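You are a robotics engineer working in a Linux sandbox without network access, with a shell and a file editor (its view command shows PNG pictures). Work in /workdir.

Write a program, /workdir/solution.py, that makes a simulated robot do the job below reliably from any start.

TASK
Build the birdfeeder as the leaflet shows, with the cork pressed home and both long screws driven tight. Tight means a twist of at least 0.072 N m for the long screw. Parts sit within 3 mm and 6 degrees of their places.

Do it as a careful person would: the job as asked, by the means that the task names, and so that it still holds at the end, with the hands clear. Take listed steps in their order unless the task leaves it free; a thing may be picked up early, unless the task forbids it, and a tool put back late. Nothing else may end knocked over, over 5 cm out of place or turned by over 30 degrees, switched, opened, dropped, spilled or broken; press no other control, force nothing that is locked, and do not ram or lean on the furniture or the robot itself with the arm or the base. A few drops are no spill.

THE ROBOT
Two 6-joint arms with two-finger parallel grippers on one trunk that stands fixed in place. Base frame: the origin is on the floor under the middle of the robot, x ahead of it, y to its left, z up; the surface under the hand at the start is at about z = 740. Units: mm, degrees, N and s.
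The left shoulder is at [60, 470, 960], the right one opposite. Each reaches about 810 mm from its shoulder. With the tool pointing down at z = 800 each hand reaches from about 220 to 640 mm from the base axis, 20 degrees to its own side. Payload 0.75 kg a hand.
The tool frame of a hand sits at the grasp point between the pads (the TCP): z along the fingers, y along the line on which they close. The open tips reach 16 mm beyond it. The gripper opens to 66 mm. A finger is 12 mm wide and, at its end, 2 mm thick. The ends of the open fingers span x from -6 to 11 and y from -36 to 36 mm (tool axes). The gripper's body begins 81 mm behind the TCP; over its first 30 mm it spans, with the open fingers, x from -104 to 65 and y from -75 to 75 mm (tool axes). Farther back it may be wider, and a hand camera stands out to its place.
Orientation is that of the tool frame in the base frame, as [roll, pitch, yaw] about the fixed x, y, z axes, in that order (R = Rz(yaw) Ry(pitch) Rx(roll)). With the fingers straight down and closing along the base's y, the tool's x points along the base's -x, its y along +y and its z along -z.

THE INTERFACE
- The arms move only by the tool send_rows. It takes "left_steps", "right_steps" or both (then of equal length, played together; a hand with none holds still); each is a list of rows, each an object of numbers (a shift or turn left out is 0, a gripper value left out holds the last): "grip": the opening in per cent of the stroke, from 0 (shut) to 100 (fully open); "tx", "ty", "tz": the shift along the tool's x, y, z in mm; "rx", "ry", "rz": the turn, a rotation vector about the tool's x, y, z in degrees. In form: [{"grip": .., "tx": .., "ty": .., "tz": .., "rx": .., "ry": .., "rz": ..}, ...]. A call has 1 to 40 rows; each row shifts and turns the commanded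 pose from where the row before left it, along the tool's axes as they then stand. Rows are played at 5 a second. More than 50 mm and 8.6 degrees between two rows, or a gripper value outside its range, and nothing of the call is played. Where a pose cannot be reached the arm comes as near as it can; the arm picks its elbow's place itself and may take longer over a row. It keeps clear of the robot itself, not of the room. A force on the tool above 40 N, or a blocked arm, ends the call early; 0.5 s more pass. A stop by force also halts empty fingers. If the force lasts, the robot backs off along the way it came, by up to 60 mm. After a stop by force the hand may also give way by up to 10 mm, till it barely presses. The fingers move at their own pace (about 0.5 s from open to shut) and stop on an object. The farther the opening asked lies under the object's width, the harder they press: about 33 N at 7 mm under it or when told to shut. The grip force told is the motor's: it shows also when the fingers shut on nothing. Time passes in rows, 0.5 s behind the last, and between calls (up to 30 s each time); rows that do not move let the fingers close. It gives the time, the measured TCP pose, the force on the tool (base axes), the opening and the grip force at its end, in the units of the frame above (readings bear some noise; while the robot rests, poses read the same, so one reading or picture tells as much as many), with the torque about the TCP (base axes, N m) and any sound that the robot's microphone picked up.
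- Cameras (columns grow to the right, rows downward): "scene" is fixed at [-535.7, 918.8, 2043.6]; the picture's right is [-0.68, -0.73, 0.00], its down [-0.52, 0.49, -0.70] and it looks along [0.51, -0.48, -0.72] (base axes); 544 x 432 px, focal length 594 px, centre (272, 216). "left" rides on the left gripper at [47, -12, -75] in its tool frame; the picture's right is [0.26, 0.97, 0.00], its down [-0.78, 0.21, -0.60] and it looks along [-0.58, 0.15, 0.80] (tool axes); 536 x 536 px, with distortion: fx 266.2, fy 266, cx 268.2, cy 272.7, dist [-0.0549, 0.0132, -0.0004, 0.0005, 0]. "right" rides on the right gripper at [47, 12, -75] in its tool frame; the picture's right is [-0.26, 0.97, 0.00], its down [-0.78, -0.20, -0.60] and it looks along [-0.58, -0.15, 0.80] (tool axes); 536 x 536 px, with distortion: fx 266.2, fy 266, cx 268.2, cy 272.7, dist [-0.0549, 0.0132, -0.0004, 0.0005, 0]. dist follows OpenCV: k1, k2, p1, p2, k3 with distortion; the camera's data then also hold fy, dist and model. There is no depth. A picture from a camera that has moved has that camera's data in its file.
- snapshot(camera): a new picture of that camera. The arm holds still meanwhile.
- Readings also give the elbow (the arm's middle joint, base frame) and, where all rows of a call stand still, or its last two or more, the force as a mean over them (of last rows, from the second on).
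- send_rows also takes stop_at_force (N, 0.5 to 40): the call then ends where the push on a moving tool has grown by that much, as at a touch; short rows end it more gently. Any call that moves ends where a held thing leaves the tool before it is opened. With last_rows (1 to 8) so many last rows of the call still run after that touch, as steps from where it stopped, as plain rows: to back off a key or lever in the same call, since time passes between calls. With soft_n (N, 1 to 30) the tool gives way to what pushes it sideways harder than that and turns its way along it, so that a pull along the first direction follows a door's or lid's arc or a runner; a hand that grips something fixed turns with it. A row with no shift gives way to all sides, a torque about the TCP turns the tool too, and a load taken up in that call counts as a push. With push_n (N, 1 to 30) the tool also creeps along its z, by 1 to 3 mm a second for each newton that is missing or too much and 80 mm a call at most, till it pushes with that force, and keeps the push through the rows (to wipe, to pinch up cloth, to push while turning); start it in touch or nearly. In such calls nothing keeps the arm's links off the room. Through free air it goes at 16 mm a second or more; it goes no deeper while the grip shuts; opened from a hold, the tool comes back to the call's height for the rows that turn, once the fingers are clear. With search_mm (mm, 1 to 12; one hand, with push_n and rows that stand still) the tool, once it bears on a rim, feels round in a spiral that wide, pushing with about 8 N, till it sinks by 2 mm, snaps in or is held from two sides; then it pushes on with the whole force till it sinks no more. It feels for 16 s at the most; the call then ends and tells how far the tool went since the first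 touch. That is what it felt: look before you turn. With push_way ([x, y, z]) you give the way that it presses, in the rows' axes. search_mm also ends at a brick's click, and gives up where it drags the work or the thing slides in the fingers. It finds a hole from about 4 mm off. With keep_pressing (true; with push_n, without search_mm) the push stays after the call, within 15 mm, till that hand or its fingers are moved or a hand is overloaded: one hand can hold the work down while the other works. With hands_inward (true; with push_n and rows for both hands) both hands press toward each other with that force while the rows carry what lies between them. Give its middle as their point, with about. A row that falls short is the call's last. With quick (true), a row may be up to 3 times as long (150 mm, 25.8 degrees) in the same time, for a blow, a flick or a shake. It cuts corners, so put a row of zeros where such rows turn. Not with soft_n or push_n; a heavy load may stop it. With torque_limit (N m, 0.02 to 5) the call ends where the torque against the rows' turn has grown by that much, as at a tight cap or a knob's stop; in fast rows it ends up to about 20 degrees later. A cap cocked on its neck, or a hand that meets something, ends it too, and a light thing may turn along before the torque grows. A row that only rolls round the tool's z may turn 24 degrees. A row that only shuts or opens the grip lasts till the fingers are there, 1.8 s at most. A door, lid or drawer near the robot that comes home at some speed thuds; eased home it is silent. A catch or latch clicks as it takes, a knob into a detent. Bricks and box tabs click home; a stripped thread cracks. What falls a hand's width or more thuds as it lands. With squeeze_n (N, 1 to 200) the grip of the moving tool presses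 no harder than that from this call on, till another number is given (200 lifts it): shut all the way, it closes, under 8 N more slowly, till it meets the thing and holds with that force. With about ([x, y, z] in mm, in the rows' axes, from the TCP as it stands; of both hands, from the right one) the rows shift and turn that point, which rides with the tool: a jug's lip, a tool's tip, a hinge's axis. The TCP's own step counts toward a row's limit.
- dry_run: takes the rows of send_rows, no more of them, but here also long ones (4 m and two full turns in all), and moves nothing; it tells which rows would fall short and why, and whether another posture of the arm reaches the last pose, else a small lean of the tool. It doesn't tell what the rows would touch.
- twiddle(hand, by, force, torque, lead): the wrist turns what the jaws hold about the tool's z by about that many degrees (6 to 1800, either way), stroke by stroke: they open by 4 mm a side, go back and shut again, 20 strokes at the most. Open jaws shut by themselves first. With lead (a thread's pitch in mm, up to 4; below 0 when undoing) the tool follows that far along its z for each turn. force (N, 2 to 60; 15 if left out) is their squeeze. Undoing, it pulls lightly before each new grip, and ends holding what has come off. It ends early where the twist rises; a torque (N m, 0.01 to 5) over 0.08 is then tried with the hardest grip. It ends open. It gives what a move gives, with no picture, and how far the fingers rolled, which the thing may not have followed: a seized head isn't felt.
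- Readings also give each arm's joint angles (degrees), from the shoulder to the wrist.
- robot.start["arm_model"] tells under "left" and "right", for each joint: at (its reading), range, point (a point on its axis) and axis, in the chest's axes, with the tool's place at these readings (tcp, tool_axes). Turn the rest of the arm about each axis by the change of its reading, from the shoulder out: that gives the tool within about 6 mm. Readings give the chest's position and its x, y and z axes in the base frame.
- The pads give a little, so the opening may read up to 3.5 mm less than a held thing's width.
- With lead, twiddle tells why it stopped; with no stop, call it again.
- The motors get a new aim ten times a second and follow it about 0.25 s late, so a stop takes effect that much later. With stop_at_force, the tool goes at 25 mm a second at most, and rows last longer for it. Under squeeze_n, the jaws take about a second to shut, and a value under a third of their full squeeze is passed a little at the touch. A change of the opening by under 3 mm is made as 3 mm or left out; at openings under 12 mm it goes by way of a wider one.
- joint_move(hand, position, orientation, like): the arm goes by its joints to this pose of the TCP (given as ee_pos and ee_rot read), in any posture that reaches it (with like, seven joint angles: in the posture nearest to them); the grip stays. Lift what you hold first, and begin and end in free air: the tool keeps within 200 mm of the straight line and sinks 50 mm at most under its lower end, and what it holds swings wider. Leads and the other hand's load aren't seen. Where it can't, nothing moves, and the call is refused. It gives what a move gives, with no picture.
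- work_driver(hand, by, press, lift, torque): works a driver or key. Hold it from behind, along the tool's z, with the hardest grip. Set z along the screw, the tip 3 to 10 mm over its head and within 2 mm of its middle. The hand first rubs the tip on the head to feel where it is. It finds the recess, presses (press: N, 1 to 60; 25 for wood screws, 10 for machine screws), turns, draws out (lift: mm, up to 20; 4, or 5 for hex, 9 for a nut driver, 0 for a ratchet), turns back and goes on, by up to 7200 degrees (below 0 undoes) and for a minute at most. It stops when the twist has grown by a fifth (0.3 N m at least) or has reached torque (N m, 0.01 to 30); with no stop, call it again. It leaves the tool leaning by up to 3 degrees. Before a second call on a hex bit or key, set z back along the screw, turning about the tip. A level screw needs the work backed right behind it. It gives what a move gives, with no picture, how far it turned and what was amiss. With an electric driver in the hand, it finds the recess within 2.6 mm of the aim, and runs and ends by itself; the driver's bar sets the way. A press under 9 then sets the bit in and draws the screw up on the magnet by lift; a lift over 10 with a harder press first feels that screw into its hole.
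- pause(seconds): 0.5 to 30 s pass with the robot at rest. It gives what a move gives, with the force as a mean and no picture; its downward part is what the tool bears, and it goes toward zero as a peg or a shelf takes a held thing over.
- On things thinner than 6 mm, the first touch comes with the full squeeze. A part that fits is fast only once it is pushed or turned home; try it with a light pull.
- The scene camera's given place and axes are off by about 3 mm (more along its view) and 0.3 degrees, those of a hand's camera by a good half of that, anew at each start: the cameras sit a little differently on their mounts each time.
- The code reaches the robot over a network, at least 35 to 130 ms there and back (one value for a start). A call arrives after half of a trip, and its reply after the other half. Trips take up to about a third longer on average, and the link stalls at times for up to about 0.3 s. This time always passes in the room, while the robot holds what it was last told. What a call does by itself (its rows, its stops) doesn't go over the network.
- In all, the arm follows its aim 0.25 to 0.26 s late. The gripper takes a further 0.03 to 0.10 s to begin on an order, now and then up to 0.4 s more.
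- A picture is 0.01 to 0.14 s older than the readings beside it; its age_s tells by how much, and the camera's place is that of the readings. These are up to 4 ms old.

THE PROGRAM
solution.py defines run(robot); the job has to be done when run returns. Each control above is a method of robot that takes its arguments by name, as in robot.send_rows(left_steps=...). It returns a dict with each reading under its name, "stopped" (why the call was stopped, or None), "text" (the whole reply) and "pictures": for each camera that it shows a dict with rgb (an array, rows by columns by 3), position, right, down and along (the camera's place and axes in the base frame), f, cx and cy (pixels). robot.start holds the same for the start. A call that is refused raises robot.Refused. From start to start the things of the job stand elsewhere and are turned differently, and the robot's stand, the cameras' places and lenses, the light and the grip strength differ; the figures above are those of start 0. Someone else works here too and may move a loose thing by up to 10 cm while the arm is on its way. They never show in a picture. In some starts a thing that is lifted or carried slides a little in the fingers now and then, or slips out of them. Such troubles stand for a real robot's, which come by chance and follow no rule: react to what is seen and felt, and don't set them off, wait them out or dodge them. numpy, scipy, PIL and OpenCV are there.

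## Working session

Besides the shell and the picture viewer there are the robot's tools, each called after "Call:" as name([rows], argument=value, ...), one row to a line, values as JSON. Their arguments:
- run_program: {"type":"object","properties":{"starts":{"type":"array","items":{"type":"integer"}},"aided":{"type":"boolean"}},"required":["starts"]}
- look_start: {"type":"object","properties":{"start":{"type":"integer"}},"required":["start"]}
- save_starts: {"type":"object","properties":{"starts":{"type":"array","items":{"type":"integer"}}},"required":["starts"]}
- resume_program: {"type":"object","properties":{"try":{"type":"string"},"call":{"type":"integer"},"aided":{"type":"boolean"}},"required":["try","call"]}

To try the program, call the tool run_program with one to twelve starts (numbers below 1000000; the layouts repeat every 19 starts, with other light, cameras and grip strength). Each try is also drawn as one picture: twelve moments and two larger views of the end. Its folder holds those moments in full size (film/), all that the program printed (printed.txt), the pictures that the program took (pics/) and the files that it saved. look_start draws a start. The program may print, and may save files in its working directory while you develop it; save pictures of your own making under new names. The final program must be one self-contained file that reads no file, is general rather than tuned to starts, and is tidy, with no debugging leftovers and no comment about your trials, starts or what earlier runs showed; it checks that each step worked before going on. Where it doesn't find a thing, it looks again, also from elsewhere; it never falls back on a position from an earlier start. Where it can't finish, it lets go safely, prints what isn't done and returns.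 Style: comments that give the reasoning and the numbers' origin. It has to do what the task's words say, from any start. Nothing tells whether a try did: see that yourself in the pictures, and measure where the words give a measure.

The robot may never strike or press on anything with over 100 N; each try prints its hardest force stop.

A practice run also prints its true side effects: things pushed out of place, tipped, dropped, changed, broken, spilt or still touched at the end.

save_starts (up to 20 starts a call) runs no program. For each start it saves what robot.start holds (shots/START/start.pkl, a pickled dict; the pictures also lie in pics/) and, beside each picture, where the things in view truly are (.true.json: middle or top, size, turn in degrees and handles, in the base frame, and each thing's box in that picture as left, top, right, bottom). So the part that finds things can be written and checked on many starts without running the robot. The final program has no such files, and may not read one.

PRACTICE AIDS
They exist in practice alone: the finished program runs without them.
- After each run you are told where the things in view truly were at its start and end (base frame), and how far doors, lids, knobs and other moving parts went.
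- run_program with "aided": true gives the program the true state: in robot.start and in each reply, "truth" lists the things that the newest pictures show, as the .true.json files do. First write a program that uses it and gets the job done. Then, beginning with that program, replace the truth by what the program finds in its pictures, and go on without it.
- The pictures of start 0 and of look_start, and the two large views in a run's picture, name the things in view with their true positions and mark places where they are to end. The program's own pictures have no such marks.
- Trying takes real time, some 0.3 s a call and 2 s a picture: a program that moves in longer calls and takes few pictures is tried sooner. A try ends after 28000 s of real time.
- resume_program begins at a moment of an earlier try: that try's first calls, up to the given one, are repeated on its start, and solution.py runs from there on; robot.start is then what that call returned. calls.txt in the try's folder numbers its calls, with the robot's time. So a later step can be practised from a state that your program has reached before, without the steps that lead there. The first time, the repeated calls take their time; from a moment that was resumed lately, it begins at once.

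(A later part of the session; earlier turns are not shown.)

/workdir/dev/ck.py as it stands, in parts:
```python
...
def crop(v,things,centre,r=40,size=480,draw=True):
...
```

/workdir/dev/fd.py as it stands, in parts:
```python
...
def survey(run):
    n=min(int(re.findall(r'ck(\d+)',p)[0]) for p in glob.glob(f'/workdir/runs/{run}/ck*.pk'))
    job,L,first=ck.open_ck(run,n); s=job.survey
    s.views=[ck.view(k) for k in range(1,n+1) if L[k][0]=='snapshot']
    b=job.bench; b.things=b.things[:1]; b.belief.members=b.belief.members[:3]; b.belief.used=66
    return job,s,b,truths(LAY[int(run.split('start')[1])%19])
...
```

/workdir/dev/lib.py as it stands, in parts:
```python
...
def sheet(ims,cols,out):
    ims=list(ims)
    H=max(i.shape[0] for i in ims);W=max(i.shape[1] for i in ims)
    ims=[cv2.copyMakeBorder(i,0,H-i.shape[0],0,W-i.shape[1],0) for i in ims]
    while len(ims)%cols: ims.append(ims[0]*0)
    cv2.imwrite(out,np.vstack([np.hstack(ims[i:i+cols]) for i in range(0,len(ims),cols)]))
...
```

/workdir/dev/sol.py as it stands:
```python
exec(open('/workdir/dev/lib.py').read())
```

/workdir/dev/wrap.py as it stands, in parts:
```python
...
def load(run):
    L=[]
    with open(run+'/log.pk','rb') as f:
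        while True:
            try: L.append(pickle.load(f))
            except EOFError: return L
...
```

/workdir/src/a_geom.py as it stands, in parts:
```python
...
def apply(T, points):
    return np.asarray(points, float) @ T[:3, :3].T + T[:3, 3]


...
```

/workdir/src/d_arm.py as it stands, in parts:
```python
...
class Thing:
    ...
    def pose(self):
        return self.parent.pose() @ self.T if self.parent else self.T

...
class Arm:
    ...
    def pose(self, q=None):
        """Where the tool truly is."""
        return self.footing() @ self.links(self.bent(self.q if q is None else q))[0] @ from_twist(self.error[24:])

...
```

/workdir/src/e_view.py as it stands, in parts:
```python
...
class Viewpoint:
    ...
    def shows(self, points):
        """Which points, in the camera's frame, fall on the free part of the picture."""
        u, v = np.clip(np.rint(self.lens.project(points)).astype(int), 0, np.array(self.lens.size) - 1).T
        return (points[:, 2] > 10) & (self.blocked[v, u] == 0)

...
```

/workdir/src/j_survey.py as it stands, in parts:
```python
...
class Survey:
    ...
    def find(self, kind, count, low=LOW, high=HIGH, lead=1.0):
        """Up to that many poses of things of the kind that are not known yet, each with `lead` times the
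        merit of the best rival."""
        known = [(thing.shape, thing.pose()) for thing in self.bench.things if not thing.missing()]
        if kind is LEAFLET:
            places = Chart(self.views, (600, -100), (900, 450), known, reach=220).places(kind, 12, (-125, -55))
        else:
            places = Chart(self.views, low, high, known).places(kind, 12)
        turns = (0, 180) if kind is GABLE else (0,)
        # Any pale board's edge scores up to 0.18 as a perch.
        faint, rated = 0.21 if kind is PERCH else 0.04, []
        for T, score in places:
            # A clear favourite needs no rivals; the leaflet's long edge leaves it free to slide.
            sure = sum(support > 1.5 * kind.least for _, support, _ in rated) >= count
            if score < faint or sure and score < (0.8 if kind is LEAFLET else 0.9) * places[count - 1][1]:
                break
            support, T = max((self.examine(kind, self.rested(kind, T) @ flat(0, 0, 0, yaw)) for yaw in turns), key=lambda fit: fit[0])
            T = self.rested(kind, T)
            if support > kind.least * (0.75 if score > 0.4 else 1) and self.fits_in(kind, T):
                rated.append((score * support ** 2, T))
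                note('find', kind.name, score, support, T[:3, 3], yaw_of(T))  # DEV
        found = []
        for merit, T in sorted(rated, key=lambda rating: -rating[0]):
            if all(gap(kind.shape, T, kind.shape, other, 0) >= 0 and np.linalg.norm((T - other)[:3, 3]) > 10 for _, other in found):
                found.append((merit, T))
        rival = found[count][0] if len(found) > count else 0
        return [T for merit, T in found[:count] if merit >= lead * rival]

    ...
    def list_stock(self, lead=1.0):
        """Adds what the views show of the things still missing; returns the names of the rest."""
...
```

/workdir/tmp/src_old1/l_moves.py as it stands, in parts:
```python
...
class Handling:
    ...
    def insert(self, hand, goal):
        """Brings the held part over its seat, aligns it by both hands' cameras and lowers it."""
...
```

View /workdir/tmp/a.png

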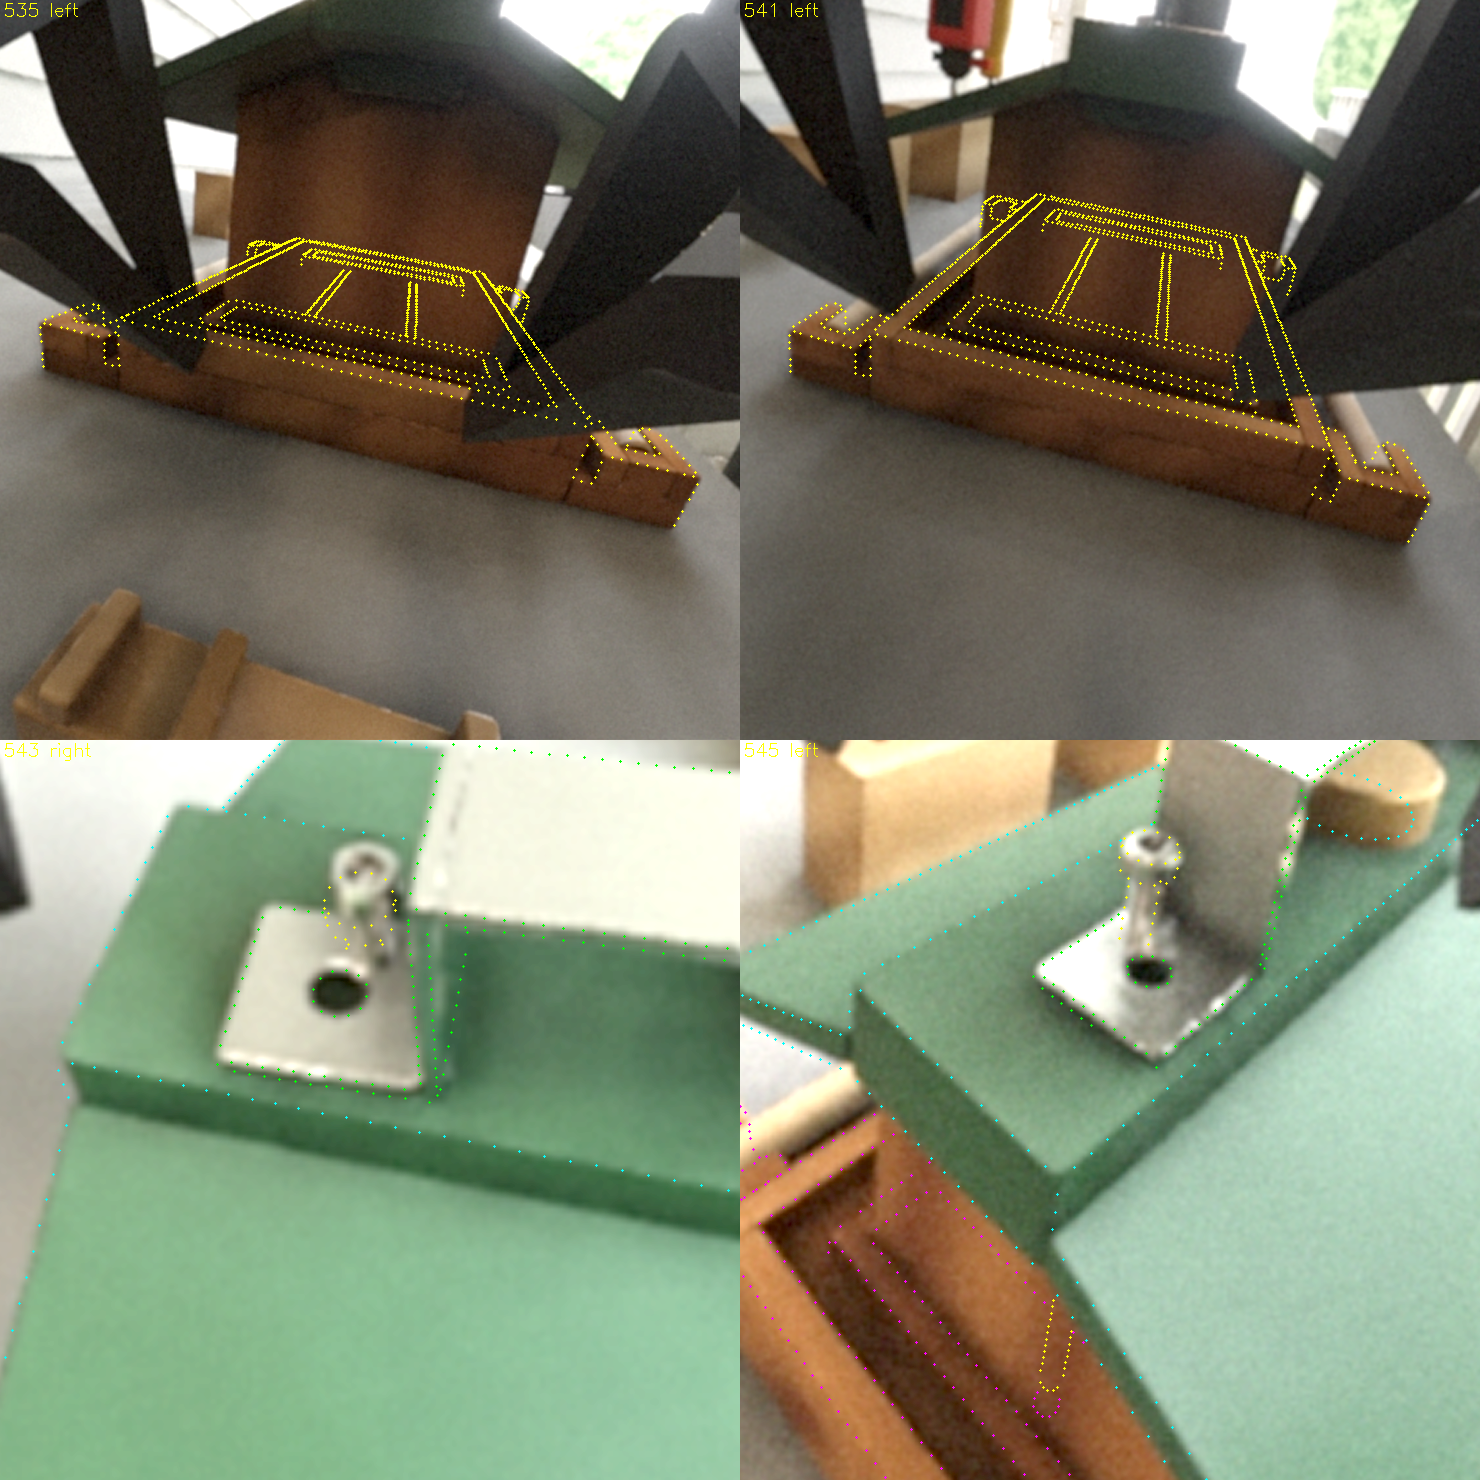

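```bash
cd /workdir; python dev/tr.py 028_start69 36 43 "@wedge" | cut -c1-200; python dev/tr.py 028_start71 172 184 "@perch" | cut -c1-200; python dev/tr.py 028_start74 168 190 "@gable" | cut -c1-220
```

```text
36 send  || @we(208 50 756 y-88 t0)
40 send grip wedge 29.60 [ 0.1 0.04 -7.77 -0.12 -0.61 0. ] || @we(207 50 756 y-87 t0)
41 send TROUBLE the base the left arm was stopped: stopped in row 1 (left hand): the held thing left the tool; the commanded pose is now the measured one; ===== the base || @we(207 48 756 y-89 t0)
42 send  || @we(198 47 756 y-89 t0)
172 send  || @pe(407 305 746 y-91 t34) @pe(435 10 756 y-90 t79)
173 snap  see l perch MOVED 197 > 253 [-0. 0.51 -0.04 0. 0. -0.05] 
175 send grip perch 10.50 [-0.16 0.84 0.41 0.15 -0.04 0.02] || @pe(409 305 746 y-91 t32) @pe(435 10 756 y-90 t79)
176 send  || @pe(409 305 772 y-91 t32) @pe(435 10 756 y-90 t79)
178 send TROUBLE the perch the left arm was stopped: stopped in row 18 (left hand): the held thing left the tool; the commanded pose is now the measured one; ===== the perch || @pe(257 112 769 y-94 t1
179 send heard thud, thud || @pe(123 177 52 y-83 t124) @pe(435 10 756 y-90 t79)
184 snap still perch 0.31; find perch 0.05 0.35 [180.7 188.8 746. ] 89.81; find perch 0.06 0.32 [183.5 142.6 746. ] 90.41; TROUBLE the perch it is out of reach; ===== the perch; T 
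168 send  || @ga(348 119 806 y-90 t0) @ga(382 448 790 y-115 t0)
171 send grip gable 17.50 [-1.55 0.33 0.76 -0.02 -0.5 -0. ] || @ga(348 119 806 y-90 t0) @ga(382 448 790 y-114 t0)
172 send  || @ga(348 119 806 y-90 t0) @ga(383 447 814 y-115 t1)
174 send  || @ga(348 119 806 y-90 t0) @ga(382 447 814 y-115 t1)
176 send TROUBLE the gable the left arm was stopped: stopped in row 10 (left hand): the held thing left the tool; the commanded pose is now the measured one; ===== the gable || @ga(348 119 806 y-90 t0) @ga(379 448 790 y-
177 send  || @ga(348 119 806 y-90 t0) @ga(379 447 790 y-113 t0)
182 snap still gable 0.14; find gable 0.32 0.58 [378.5 447.2 740. ] -113.25; plan gable left cost 1.17 grasp [ 15.7 15.7 -89. ] goal [344.1 -31.1 755.9] 89.16 0 
190 send grip gable 17.50 [ 0.1 0.87 -1.9 -0.12 -0.76 0.02] || @ga(348 119 806 y-90 t0) @ga(379 448 790 y-113 t1)
```

```bash
cd /workdir; python dev/tr.py 029_start74 498 526 "long screw" | cut -c1-200 | grep "||\|====" ; echo; python dev/tr.py 029_start65 522 566 "long screw" | cut -c1-220 | grep "||\|====\|off"; python - <<'E'
import sys; sys.path.insert(0,'/workdir/dev')
import wrap as W
L=W.load('/workdir/runs/028_start71'); print(L[178][2]['left_ee_pos'],L[177][2].get('left_ee_pos'),L[176][2].get('left_ee_pos'),len(L[178][1]['left_steps']), L[178][2]['t']-L[176][2]['t'])
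L=W.load('/workdir/runs/028_start74'); print([L[n][2].get('left_ee_pos') for n in (171,172,174,175,176)],len(L[176][1]['left_steps']), [L[n][2]['t'] for n in (171,172,174,175,176)])
E
```

```text
498 join  || lon(-75 0 80 y57 t0) lon(74 -1 82 y89 t2)
502 send  go -3 [ 0.5 -1.98 1.81 -0.27 -0.17 0.18] || lon(-75 0 80 y57 t0) lon(74 -0 82 y-46 t1)
503 send drive None [0.0, 0.13, 0.13] [5.2, 3.9, 9.5] [ 1.04 -2.27 -1.19 -1.3 -1.02 0.14] || lon(-75 0 80 y56 t0) lon(73 1 82 y-85 t1)
504 send drive None [0.0, 0.21, 0.12] [4.4, 2.7, 12.2] [ 0.87 -2.03 -1.38 -1.51 -1.21 0.13] || lon(-75 0 80 y56 t0) lon(73 -0 82 y14 t1)
505 send drive None [-0.04, 0.18, 0.09] [3.0, 2.5, 10.8] [ 0.91 -2.07 -1.37 -1.72 -1.3 0.13] || lon(-75 0 80 y56 t0) lon(73 -0 82 y23 t1)
506 send drive None [0.03, 0.09, 0.12] [1.9, 1.5, 9.9] [ 0.41 -0.96 -1.18 -1.71 -1.3 0.13] || lon(-75 0 80 y56 t0) lon(74 -0 82 y-16 t1)
507 send drive None [0.13, -0.04, 0.12] [1.0, -0.3, 8.1] [ 0.77 -1.24 -1.17 -1.82 -1.4 0.13] || lon(-75 0 80 y56 t0) lon(73 -0 82 y-77 t1)
508 send drive None [-0.01, 0.14, 0.14] [2.3, 1.2, 11.3] [ 0.67 -0.94 -1.17 -1.82 -1.4 0.13] || lon(-75 0 80 y56 t0) lon(73 -0 82 y73 t1)
509 send drive None [0.02, 0.02, 0.13] [1.4, -0.1, 10.2] [ 0.35 -1.68 -1.07 -2.02 -1.39 0.13] || lon(-75 0 80 y56 t0) lon(73 -1 82 y43 t1)
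510 send drive None [0.04, -0.05, 0.13] [-0.3, -0.6, 10.8] [ 0.15 -1.58 -1.17 -2.02 -1.39 0.13] || lon(-75 0 80 y56 t0) lon(73 -1 82 y-73 t1)
511 send drive None [0.11, -0.08, 0.05] [-0.9, -0.4, 6.0] [ 0.15 -1.27 -1.07 -2.02 -1.39 0.13] || lon(-75 0 80 y56 t0) lon(74 -1 82 y-40 t1)
512 send drive None [-0.07, 0.09, 0.08] [1.5, 0.1, 12.5] [ 0.05 -1.17 -1.17 -2.02 -1.39 0.13] || lon(-75 0 80 y56 t0) lon(74 -1 82 y3 t1)
513 send ===== driving a screw; plan driver right cost 0.01 grasp [ 0. 0. 90.] goal [ 345. -234.4 886.8] 90.00 0.00 || lon(-75 0 80 y56 t0) lon(75 -0 80 y80 t0)
522 send drive None [-0.11, 0.21, 0.02] [5.6, 4.7, 10.6] [-0.23 -0.44 -4.49 -1.08 -0.76 -0.17] || lon(-75 0 80 y56 t0) lon(75 -0 78 y65 t0)
523 send drive None [0.05, 0.04, 0.02] [5.7, 3.6, 8.3] [-0.42 -0.3 -7.08 -1.29 -0.95 -0.19] || lon(-75 0 80 y56 t0) lon(75 -0 76 y52 t0)
524 send drive None [-0.3, -0.23, 0.45] [6.1, 5.0, 11.0] [-0.27 -0.29 -8.58 -1.7 -1.05 0.49] || lon(-75 0 80 y56 t0) lon(75 -0 75 y-14 t0)
525 send heard click; ===== driving a screw; plan driver right cost 0.45 grasp [ 0. 0. 90.] goal [344.7 -83.7 886.4] 30.00 0.00 || lon(-75 1 80 y56 t0) lon(75 -1 75 y-46 t0)

522 snap  || lon(75 0 82 y87 t2) lon(-75 -0 80 y54 t0)
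523 snap  off [-1.55 0.01 3.4 0.37 0.04 0.06] sd [0.64 0.91 0.32 0.4 0.29 0.33] 
527 send  go -3 [-0.48 1.05 -0.21 0.17 0.09 -0.01] || lon(75 1 80 y59 t2) lon(-75 -0 80 y54 t0)
528 send drive None [-0.09, 0.16, -0.06] [2.4, 4.8, 9.7] [ 0.23 1.4 -3.61 -1.1 -1.13 0.23] || lon(75 2 80 y73 t1) lon(-75 -0 80 y54 t0)
529 send drive None [0.07, 0.01, -0.06] [-0.3, 1.9, 6.8] [-0.41 1.84 -3.62 -1.2 -1.23 0.25] || lon(75 2 80 y54 t2) lon(-75 -0 80 y54 t0)
530 send drive None [-0.15, 0.2, -0.07] [2.9, 4.0, 11.7] [-0.43 1.48 -3.72 -1.52 -1.4 0.18] || lon(75 2 80 y-81 t1) lon(-75 -0 80 y54 t0)
531 send drive None [0.09, -0.04, -0.06] [-1.7, 1.7, 6.9] [-0.53 1.58 -3.62 -1.52 -1.4 0.18] || lon(75 2 80 y88 t2) lon(-75 -0 80 y54 t0)
532 send drive None [-0.12, 0.17, -0.06] [3.7, 3.4, 12.8] [-0.22 1.13 -3.63 -1.73 -1.59 0.21] || lon(75 2 80 y-84 t2) lon(-75 -0 80 y54 t0)
533 send drive None [-0.02, 0.0, -0.12] [-2.2, 0.1, 9.2] [-0.78 1.52 -3.63 -1.62 -1.5 0.19] || lon(75 2 80 y-83 t2) lon(-75 -0 80 y54 t0)
534 send drive None [-0.12, 0.14, -0.08] [-1.3, 3.0, 11.3] [-0.78 1.52 -3.63 -1.62 -1.5 0.19] || lon(75 2 80 y57 t2) lon(-75 -0 80 y54 t0)
535 send drive None [-0.02, 0.02, -0.08] [-2.4, -1.0, 7.2] [-0.88 1.62 -3.73 -1.62 -1.5 0.2 ] || lon(75 2 80 y82 t2) lon(-75 -0 80 y54 t0)
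536 send drive None [0.0, 0.16, -0.09] [0.0, 1.5, 9.8] [-0.88 1.52 -3.73 -1.62 -1.5 0.2 ] || lon(75 2 80 y16 t2) lon(-75 -0 80 y54 t0)
537 send drive None [0.05, -0.01, -0.06] [-3.0, -0.5, 7.8] [-0.98 1.53 -3.73 -1.62 -1.5 0.2 ] || lon(75 2 80 y13 t2) lon(-75 -0 80 y54 t0)
538 send ===== driving a screw; plan driver right cost 0.06 grasp [ 0. 0. -90.] goal [ 354.8 -228.4 886.7] 90.00 0.00 || lon(75 0 80 y-47 t0) lon(-75 -0 80 y54 t0)
542 snap  see rl roof MOVED 891 > 1150 [-1.2 -0.29 -0.42 0.07 0.03 0.26];  off [-1.1 -1.1 21.5 -0. -0.1 0. ] sd [0.56 0.82 0.29 0.36 0.25 0.31] 
547 snap  off [-1.16 0.41 4.28 0.13 0.02 0.01] sd [0.5 0.75 0.25 0.33 0.22 0.29] 
551 send ===== driving a screw; plan driver right cost 0.06 grasp [ 0. 0. -90.] goal [ 354.8 -228.4 886.7] 90.00 0.00 
555 snap  off [-2. -1. 21.9 -0.2 -0.1 -0.1] sd [0.44 0.67 0.25 0.29 0.19 0.27] 
558 snap  off [-2.23 -0.46 4.01 0.05 0.03 -0.04] sd [0.41 0.63 0.23 0.27 0.18 0.26] 
561 send drive None [-0.1, -0.02, -0.12] [4.5, 3.5, 9.3] [ 0.92 -3.08 -2.29 -1.46 -1.29 0.07] || lon(75 0 79 y59 t0) lon(-75 -0 80 y54 t0)
562 send drive None [0.18, -0.12, -0.11] [3.6, 3.7, 6.1] [ 2.07 -0.26 -5.33 -1.48 -1.59 0.22] || lon(75 0 77 y12 t0) lon(-75 -0 80 y54 t0)
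563 send drive None [0.22, -0.16, -0.08] [6.5, 6.2, 8.0] [ 2.57 -0.66 -6.74 -1.78 -1.88 0.38] || lon(75 0 76 y15 t0) lon(-75 -0 80 y54 t0)
564 send drive None [0.02, -0.24, 0.17] [6.1, 5.9, 10.0] [ 1.69 0.95 -8.64 -1.86 -1.98 0.71] || lon(75 0 75 y2 t0) lon(-75 -0 80 y54 t0)
565 send heard click; drive None [0.18, -0.24, 0.39] [2.6, 4.8, 8.8] [ 2.19 3.28 -8.93 -1.79 -1.8 1.7 ] || lon(75 0 75 y70 t0) lon(-75 -0 80 y54 t0)
566 send ===== driving a screw; plan driver right cost 0.40 grasp [ 0. 0. -90.] goal [346.8 -77.8 885.6] 120.00 0.00 || lon(75 0 75 y70 t0) lon(-75 1 80 y54 t0)
[290.2, 39.1, 839.3] None [404.9, 270.3, 786.3] 27 4.800000000000011
[[392.0, 444.5, 828.8], [392.4, 444.0, 852.6], [392.2, 444.1, 852.8], [392.2, 444.1, 852.9], [398.6, 443.1, 916.9]] 40 [400.7, 403.7, 412.6, 414.4, 417.6]
```

```bash
cd /workdir; grep -v "see \|slide" runs/029_start66/notes.txt | cut -c1-140 | tail -32; cat > tmp/t.py <<'E'
import sys; sys.path.insert(0,'/workdir/dev')
from fd import *
job,s,b,tr=survey('029_start66'); s.list_stock()
print([(k.name,U[:3,3]) for k,U in tr if k in (PERCH,WEDGE,BASE,GABLE)]); print([(t.kind.name,t.pose()[:3,3]) for t in b.things if t.kind in (PERCH,WEDGE,BASE,GABLE)])
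p=min(b.of(PERCH),key=lambda t:t.pose()[0,3]); ims=[]
for v in s.views:
    if v.shows(apply(inv(v.pose()),[p.pose()[:3,3]]))[0]: ims.append(ck.crop(v,[p],p.pose()[:3,3],r=110,size=370)); print(v.pose()[:3,3])
sheet(ims,4,'/workdir/tmp/a.png')
E
python tmp/t.py | grep -v ^find
```

```text
 77  214 grip base 7.50 [-0.92 -1.3  0.1  0.15 -0.31 -0.08]
 84  224 dragged [341.2 -4.7 740. ] 89.55
 84  224 ===== the perch
 84  224 plan perch left cost 7.00 grasp [ 0. -24.  0.]  goal [435.3 -5.5 756. ] -90.45 0
 88  238   settle [-2.01 2.01 0.06]
 89  241   settle [-0.39 1.75 -0.78]
 90  242 grip perch 10.70 [-0.88 0.71 1.25 -0.24 -0.12 -0.14]
 96  272 watch right 10 [0.98 1.1 1.12]
 99  278   off [-0.7 -3.8 31.2 0.1 -0.5 -0.4] sd [0.33 0.19 0.35 1.8 0.24 0.21]
103  282   off [ 5.57 -6.13 14.41 -0.32 -1.97 -0.51] sd [0.31 0.19 0.36 2.34 0.28 0.22]
103  282   settle [-4.12 -2.01 -2.4 ]
104  285   settle [-0.2  0.16 -0.43]
107  289   off [ 1.  0.39 0.47 -0.24 0.38 -0.24] sd [0.37 0.2 0.37 2.78 0.24 0.22]
107  289   splay 0.00
113  296 seated? perch [0.15 0.42 0.31] [-0.2 -0.26 -0.08 -0.01 -0.11 -0.1 ]
113  296 ===== the perch
113  296 TROUBLE the perch it is out of reach
113  296 ===== the perch
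113  296 TROUBLE the perch it is out of reach
113  296 ===== the perch
113  296 TROUBLE the perch it is out of reach
113  296 ===== the perch
113  296 TROUBLE the perch it is out of reach
113  296 ===== the perch
113  296 TROUBLE the perch it is out of reach
113  296 ===== the perch
113  296 TROUBLE the perch it is out of reach
113  296 ===== the perch
113  296 TROUBLE the perch it is out of reach
113  296 ===== the perch
113  296 TROUBLE the perch it is out of reach
113  296 ===== the perchTraceback (most recent call last):
  File "/workdir/tmp/t.py", line 3, in <module>
    job,s,b,tr=survey('029_start66'); s.list_stock()
                                      ~~~~~~~~~~~~^^
  File "/workdir/src/j_survey.py", line 182, in list_stock
    for T in self.find(kind, count - len(bench.of(kind)), lead=lead):
             ~~~~~~~~~^^^^^^^^^^^^^^^^^^^^^^^^^^^^^^^^^^^^^^^^^^^^^^
  File "/workdir/dev/harness.py", line 40, in find
    try: return _find(s,*a,**k)
                ~~~~~^^^^^^^^^^
  File "/workdir/src/j_survey.py", line 147, in find
    sure = sum(support > 1.5 * kind.least for _, support, _ in rated) >= count
           ~~~^^^^^^^^^^^^^^^^^^^^^^^^^^^^^^^^^^^^^^^^^^^^^^^^^^^^^^^
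  File "/workdir/src/j_survey.py", line 147, in <genexpr>
    sure = sum(support > 1.5 * kind.least for _, support, _ in rated) >= count
                                              ^^^^^^^^^^^^^
ValueError: not enough values to unpack (expected 3, got 2)
```

View /workdir/tmp/a.png

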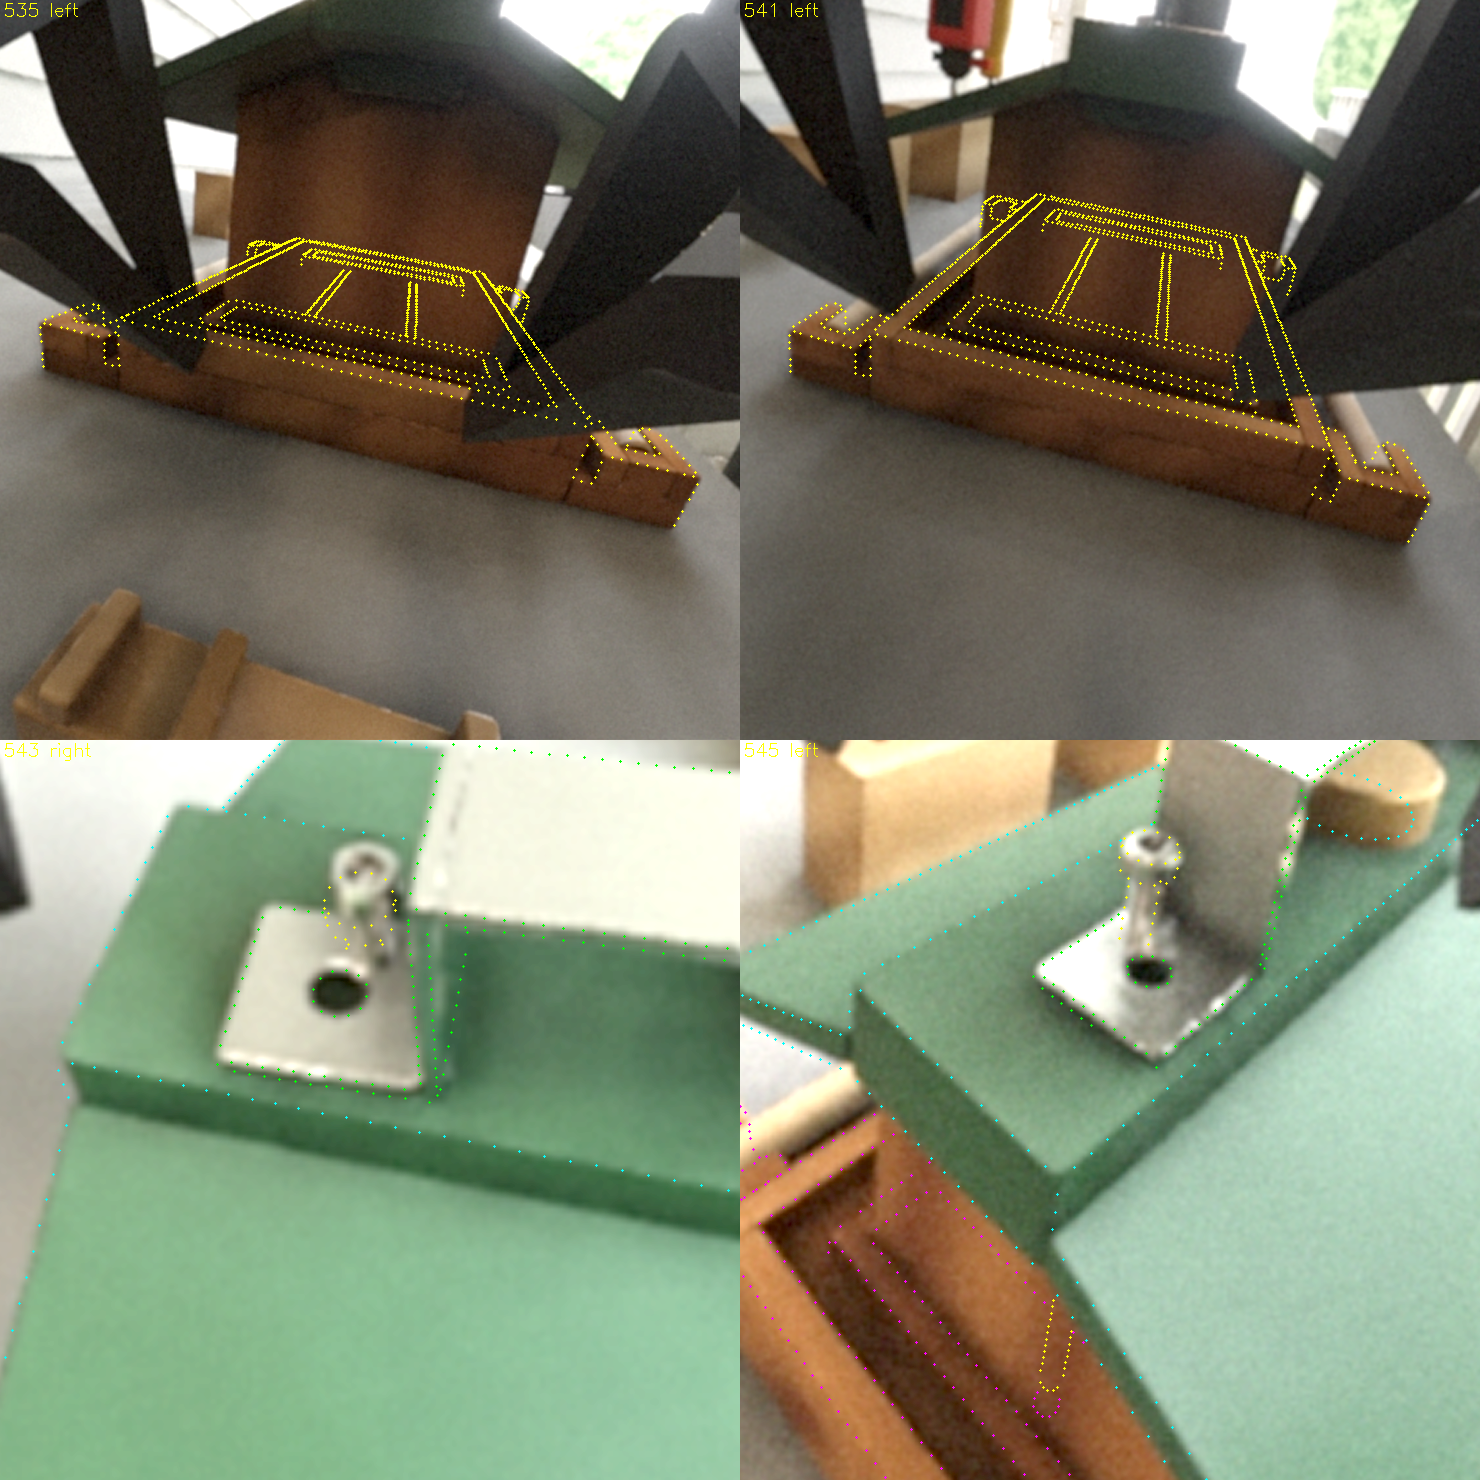

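```bash
cd /workdir; sed -i 's/rated.append((score \* support \*\* 2, T))/rated.append((score * support ** 2, support, T))/; s/for merit, T in sorted(rated, key/for merit, _, T in sorted(rated, key/' src/j_survey.py; python tmp/t.py | grep -v ^find
```

```text
[('base', array([366., -57., 740.])), ('wedge', array([198.,  43., 740.])), ('gable', array([414., 361., 740.])), ('perch', array([188., 228., 746.])), ('gable', array([259., 395., 740.])), ('perch', array([324., 230., 746.]))]
[('base', array([358.93, -57.23, 739.98])), ('gable', array([250.6 , 395.06, 740.  ])), ('gable', array([406.28, 361.3 , 740.  ])), ('wedge', array([189.76,  42.92, 740.  ])), ('perch', array([179.31, 228.  , 746.  ])), ('perch', array([314.16, 230.12, 746.  ]))]
[ 246.81   59.32 1097.48]
[ 422.58  436.39 1118.09]
[ 469.76  563.94 1121.  ]
[ 356.16 -237.15 1110.91]
[ 214.48 -257.47 1105.21]
[ 265.25  -55.67 1166.55]
```

```bash
cd /workdir; cat src/g_space.py; sed -n 135,281p src/k_plan.py; sed -n 120,150p src/d_arm.py
```

```text
# ----------------------------------------------------------------------------
# Room to move.
# ----------------------------------------------------------------------------
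LINK = 42.0      # an arm's half thickness
BERTH = 22.0     # kept on journeys: the tool trails its aim and cuts corners by some 10 mm


class Space:
    """What one hand has to keep clear of: the table, the stand, solids as (shape, pose), and the other
    arm in some postures. A load is a (shape, pose in the hand)."""

    def __init__(self, hand, solids, other=None, postures=(), furniture=True):
        self.hand, self.solids, self.furniture = hand, list(solids), furniture
        self.bones = np.vstack([other.bones(q) for q in postures]) if postures else np.zeros((0, 3))
        for q in postures:
            self.solids += [(shape, other.pose(q) @ T) for shape, T in [(other.gripper(OPENING), np.eye(4))] + other.load()]
        self.middles = np.array([apply(T, shape.middle) for shape, T in self.solids]).reshape(-1, 3)
        self.radii = np.array([shape.radius for shape, _ in self.solids])

    def gaps(self, q, width, load=(), enough=BERTH):
        """The room to each obstacle, up to enough."""
        hand = self.hand
        T, gripper, bones = hand.pose(q), hand.gripper(width), hand.bones(q)
        if self.furniture:
            # The robot keeps its commanded pose off the stand by itself, and then stops short.
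            yield gap(STAND, np.eye(4), gripper, hand.aim_for(q), enough + 3) - 3
        for shape, at in [(gripper, T)] + [(shape, T @ held) for shape, held in load]:
            if self.furniture:
                yield apply(at, shape.corners)[:, 2].min() - TABLE
                yield gap(STAND, np.eye(4), shape, at, enough + 2) - 2
            for k in np.flatnonzero(np.linalg.norm(self.middles - apply(at, shape.middle), axis=1)
                                    < self.radii + shape.radius + enough):
                yield gap(shape, at, *self.solids[k], enough)
            if len(self.bones):
                yield shape.distance(apply(inv(at), self.bones)).min() - LINK
        apart = np.linalg.norm(self.middles[:, None] - bones, axis=2).min(1, initial=np.inf)
        for k in np.flatnonzero(apart < self.radii + LINK + enough):
            shape, at = self.solids[k]
            yield shape.distance(apply(inv(at), bones)).min() - LINK
        yield np.linalg.norm(self.bones[:, None] - bones, axis=2).min(initial=np.inf) - 2 * LINK

    def room(self, q, width, load=(), enough=BERTH):
        return min(enough, *self.gaps(q, width, load, enough))

    def crowding(self, q, width, load=(), least=0.5):
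        """A cost for every obstacle within 12 mm; infinite where one is closer than `least`."""
        cost = 0.0
        for room in self.gaps(q, width, load, 12.0):
            if room < least:
                return math.inf
            cost += (max(12 - room, 0) / 8) ** 3
        return cost

    def raised(self, q, by):
        """The joints with the tool shifted, and drawn toward the shoulder where it is then out of reach."""
        T = shifted(self.hand.links(q)[0], by)
        wrist = T[:3, 3] - WRIST * T[:3, 2] - self.hand.shoulder
        beyond = np.linalg.norm(wrist[:2]) - math.sqrt(max((REACH - 20) ** 2 - wrist[2] ** 2, 0))
        q_up = self.hand.solve(shifted(T, -max(beyond, 0) * unit(wrist * (1, 1, 0))))
        return np.clip(q + wrap(q_up - q), LOWEST + 5, HIGHEST - 5)

    def route(self, start, goal, width, load=(), tries=60, berth=BERTH):
        """Joint waypoints by way of a point over either end, with the corners cut: as low as gives the full
        berth, which grows from what there is at the ends. Then by points drawn at random; None if all fail."""
        ends = [self.room(q, width, load) - 1.5 for q in (start, goal)]
        random = np.random.default_rng(0)
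        rises = [(a * EZ, b * EZ) for a, b in ((0, 0), (40, 40), (90, 40), (40, 90), (100, 100), (170, 40), (40, 170),
                                               (170, 170), (250, 100), (100, 250), (260, 260))]
        rises += [random.uniform((-1, -1, 0.3), (1, 1, 1.6), (2, 3)) * random.uniform(30, 200, (2, 1)) for _ in range(tries)]
        for first, second in rises:
            corners = np.array([start, self.raised(start, first), self.raised(goal, second), goal])
            path = np.vstack([np.linspace(a, b, 1 + int(np.abs(b - a).max() / 2), endpoint=False)
                              for a, b in zip(corners, corners[1:])] + [goal])
            for _ in range(8):
                path[1:-1] = (path[:-2] + path[1:-1] + path[2:]) / 3
            poses = [self.hand.links(q)[0] for q in path]
            length = np.r_[0, np.cumsum([size_of(inv(a) @ b) for a, b in zip(poses, poses[1:])])]
            need = np.minimum(berth - 0.1, np.minimum(ends[0] + np.maximum(length - 20, 0) / 6,
                                                      ends[1] + np.maximum(length[-1] - length - 20, 0) / 6))
            if all(room >= need[k] for k in random.permutation(len(path)) for room in self.gaps(path[k], width, load)):
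                return path[1:]
        return None

    def __init__(self, T, entry, seat=None, likeness=np.eye(4), short=0.0, cost=0.0, kept=False):
        self.T, self.entry, self.seat, self.likeness, self.short = T, entry, seat, likeness, short
        self.cost, self.kept = cost, kept


def strain(hand, T):
    """A cost for a stretched arm, which sags, and for a wrist near straight or far rolled, which swings."""
    span = np.linalg.norm(T[:3, 3] - WRIST * T[:3, 2] - hand.shoulder)
    q = hand.joints_for(T) if span < REACH + 5 else None
    if q is None:
        return math.inf
    return (max(span - 550, 0) / 30) ** 2 + (max(30 - q[4], 0) / 12) ** 2 + (max(abs(q[3]) - 60, 0) / 30) ** 2


class Planner:
    """For one hand, in the room as it is; the other arm will make way."""

    def __init__(self, bench, hand, thing):
        self.hand, self.thing, self.memory = hand, thing, {}
        self.before, self.after = bench.space(hand, postures=[]), bench.space(hand, [thing], postures=[])

    def crowding(self, space, legs):
        """legs: (tool pose or None, opening, load)."""
        cost = 0.0
        for T, width, load in legs:
            q = None if T is None else self.hand.joints_for(T)
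            cost += math.inf if q is None else space.crowding(q, width, load)
            if cost == math.inf:
                break
        return cost

    def taking(self, grasp):
        if grasp not in self.memory:
            hand, T = self.hand, self.thing.pose() @ grasp.T
            cost = self.crowding(self.before, [(T, grasp.opening, ())] + [
                (hand.standoff(T, grasp.depth + more), width, ())
                for more, width in ((0, grasp.opening), (LOOK / 2, OPENING), (LOOK, OPENING))])
            if cost < math.inf:
                lifted = shifted(T, self.thing.kind.lift * EZ)
                cost += self.crowding(self.after, [(lifted, grasp.size, ())]) + max(strain(hand, lifted) - strain(hand, T), 0)
            self.memory[grasp] = cost
        return self.memory[grasp]

    def candidates(self, odd, limit):
        """(Cost, grasp) for the grasps within reach; of the odd ones only the 25 that take the thing best."""
        costs = [(grasp.cost + strain(self.hand, self.thing.pose() @ grasp.T), grasp) for grasp in grasps(self.thing.kind, odd)]
        costs = sorted((option for option in costs if option[0] < limit), key=lambda option: option[0])
        if not odd:
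            return costs
        kept = []
        for cost, grasp in costs:
            if cost < limit and cost + self.taking(grasp) < limit:
                kept = sorted(kept + [(cost, grasp)], key=lambda option: option[0] + self.taking(option[1]))[:25]
                limit = kept[-1][0] + self.taking(kept[-1][1]) if len(kept) == 25 else limit
        return kept

    def placing(self, grasp, held, goal):
        T = shifted(goal.T @ held, goal.short * EZ)
        key = (np.rint(T[:3] * (20, 20, 20, 1)) + 0.0).tobytes()
        if key not in self.memory:
            opening, load = min(grasp.opening, grasp.size + 10), [(self.thing.shape, inv(held))]
            legs = [(T, opening, ()), (shifted(goal.T @ held, (goal.entry + HOVER) * EZ), grasp.size, load)]
            if not goal.kept:
                legs.append((self.hand.standoff(T, grasp.depth + 10), opening, ()))
            self.memory[key] = self.crowding(self.after, legs)
            if goal.seat is not None and self.thing.kind in STROKES:
                start, tool = goal.T @ inv(goal.likeness), goal.likeness @ held
                self.memory[key] += min(max(strain(self.hand, start @ move @ tool) for move in stroke(self.thing.kind, sign))
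                                        for sign in SIGNS) / 2
        return self.memory[key]


def plan(bench, thing, goals, limit):
    """The hand, grasp and goal of least cost, or None. A thing that is held already keeps its grasp. The
    odd grasps come in where the usual ones cost over 10."""
    holder = thing.parent if thing.parent in bench.hands else None
    planners, best = [Planner(bench, hand, thing) for hand in ([holder] if holder else bench.hands)], None
    for odd in (False, True):
        options = []
        for planner in planners:
            hand = planner.hand
            for cost, grasp in [(0, hand.grasp)] if holder else planner.candidates(odd, limit):
                held = inv(thing.T) if holder else grasp.T
                for goal in goals:
                    if goal.seat is None or not grasp.rough:
                        hover = shifted(goal.T @ held, (goal.entry + HOVER) * EZ)
                        swing = angle_between(hover[:3, 0], (thing.pose() @ held)[:3, 0]) / 400
                        options.append((cost + goal.cost + strain(hand, hover) + swing, planner, grasp, held, goal))
        for cost, planner, grasp, held, goal in sorted(options, key=lambda option: option[0]):
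            if cost >= limit:
                break
            cost += 0 if holder else planner.taking(grasp)
            if cost < limit:
                cost += planner.placing(grasp, held, goal)
            if cost < limit:
                best, limit = (planner.hand, grasp, goal), cost
        if holder or limit <= 10:
            break
    if best: note('plan', thing.kind.name, best[0].name, 'cost', float(limit), 'grasp', tw(inv(DOWN_T) @ best[1].T)[3:], 'odd' * (best[1] not in grasps(thing.kind, False)), 'goal', best[2].T[:3, 3], yaw_of(best[2].T), best[2].short)  # DEV
    return best


def watch_points(bench, watcher, thing, T, anchor, postures=None):
    """(The doubt in mm that it leaves, joint angles), best first, for each place from which a hand's camera
    shows a thing at the pose T against the anchor that it goes into. If the other hand holds the thing,
    that one will take up the postures, and its own picture counts too."""
    hand = bench.other(watcher)
    space = bench.space(watcher, postures=postures)
    tool = T @ inv(thing.T) if postures else hand.pose()
    others = [(t.shape, t.pose()) for t in bench.things
              if t is not thing and t is not anchor and np.linalg.norm((t.pose() - T)[:2, 3]) < 280]
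    subjects = [(thing.shape, T), (anchor.shape, anchor.pose())]
    # What counts is the end that goes in. But of a screw in its hole only the head shows, at a known height.
    sunk = thing.kind is SCREW and not postures
    corners = apply(T, thing.shape.corners)
    heights = corners[:, 2] * (-1 if sunk else 1)
    foot = corners[heights < heights.min() + 7]
    moves = np.vstack([np.c_[np.eye(3), -skew(point)] * [[1], [1], [0.5]] for point in foot]) / math.sqrt(len(foot))

    def information(point, gripper):
        back, doubt = inv(point.pose()), 0
        for (shape, at), other in zip(subjects, subjects[::-1]):
            rows = point.visible(shape, back @ at, [(s, back @ To) for s, To in others + gripper + [other]], stride=3)
            weight = np.diag((spread((5, 5, 0.1), 0.01) if sunk and shape is thing.shape else spread(5, 5)) ** -2.0)
            if len(rows) > 3:
                edges = Edges(point.lens, rows, back @ at, 3 * shape.step)
                # Some 0.4 of the edges in sight are found, and too few make no match.
                weight = weight + edges.J.T @ (edges.weights(0.4)[:, None] * edges.J) * (4 * 0.4 * edges.share.sum() > FEWEST)
            doubt = doubt + adjoint(at) @ np.linalg.inv(weight) @ adjoint(at).T
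        return np.linalg.inv(doubt)

    own = information(Viewpoint(hand, postures[0], hand.width), []) if postures else 0
    point, camera = Viewpoint(watcher, watcher.q, OPENING), watcher.camera_on_hand()
    # The picture is freest some 12 degrees above its middle.
    sight = camera[:3, :3] @ (0, -math.sin(12 * DEG), math.cos(12 * DEG))
    candidates = [watcher.q] + [
        watcher.joints_for(pose(foot.mean(0) + 10 * EZ, facing(yaw, pitch)) @ pose(-distance * sight - camera[:3, 3]), margin=8)
        for yaw, pitch, distance in itertools.product(range(0, 360, 30), (15, 33, 50), (145, 175) if sunk else (180, 250, 320))]
    rated = []
    for point.q in candidates:
        if point.q is not None and point.q[4] > 15 and space.room(point.q, OPENING, enough=30) >= (30 if postures else BERTH):
            doubt = moves @ np.linalg.inv(own + information(point, [(hand.gripper(), tool)])) @ moves.T
            effort = 1 + np.abs(point.q - watcher.q).max() / 1000 + 0.15 * (point.q is not watcher.q)
            rated.append(((math.sqrt(np.trace(doubt)) + 0.15) * effort, point.q))
    note('watch', watcher.name, len(rated), np.sort([r[0] for r in rated])[:3])  # DEV
    return sorted(rated, key=lambda rating: rating[0])
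# The gripper in the tool frame, from the task's figures and from its outline in the hand cameras.
# A finger's y counts outward from its pad.
FINGER = ([(x, y, 16) for x in (-1.2, 8.7) for y in (0, 1.5)] + [(-23, 5.5, -53), (-23, 27, -53), (20, 5, -37), (20, 22, -37)],
          [(x, y, z) for x, z in ((19, -42), (26, -45), (28, -52), (20, -75), (-30, -75), (-30, -64), (-23, -53))
           for y in (6.5, 26.5)])
GRIPPER_BODY = [box(-38, 28, -76, 76, -108, -75, False), box(-40, 30, -25, 25, -170, -108, False),
                box(-120, -40, -26, 26, -146, -89, False)]

# The stand's table-like top as the robot keeps clear of it, and each arm's turret on it.
STAND = Shape([box(-100, 175, -700, 700, 770, 837, False)] + [drum(95, 2, 837, 1000, (60, s * 470)) for s in SIGNS])


def rotation_y(a):
    c, s = math.cos(a), math.sin(a)
    return np.array([[c, 0, s], [0, 1, 0], [-s, 0, c]])


def rotation_z(a):
    c, s = math.cos(a), math.sin(a)
    return np.array([[c, -s, 0], [s, c, 0], [0, 0, 1]])


class Arm:
    """q holds the six joint angles as they are read. The true arm differs by `error`: an offset and a
    scale error at each joint, a twist of the arm on its stand, one of the camera on the hand, and a
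    small twist of the hand that changes with the posture and stands for everything else."""
    WANDER = spread(0.3, 0.04)
    DEVIATIONS = np.r_[0.7, 0.7, 0.7, 2.5, 2.5, 2.5, [0.12] * 6, spread(4, 0.2), spread(1.5, 0.2), WANDER]

    def __init__(self, belief, name, start):
        self.belief, self.name, self.side = belief, name, 1 if name == 'left' else -1
```

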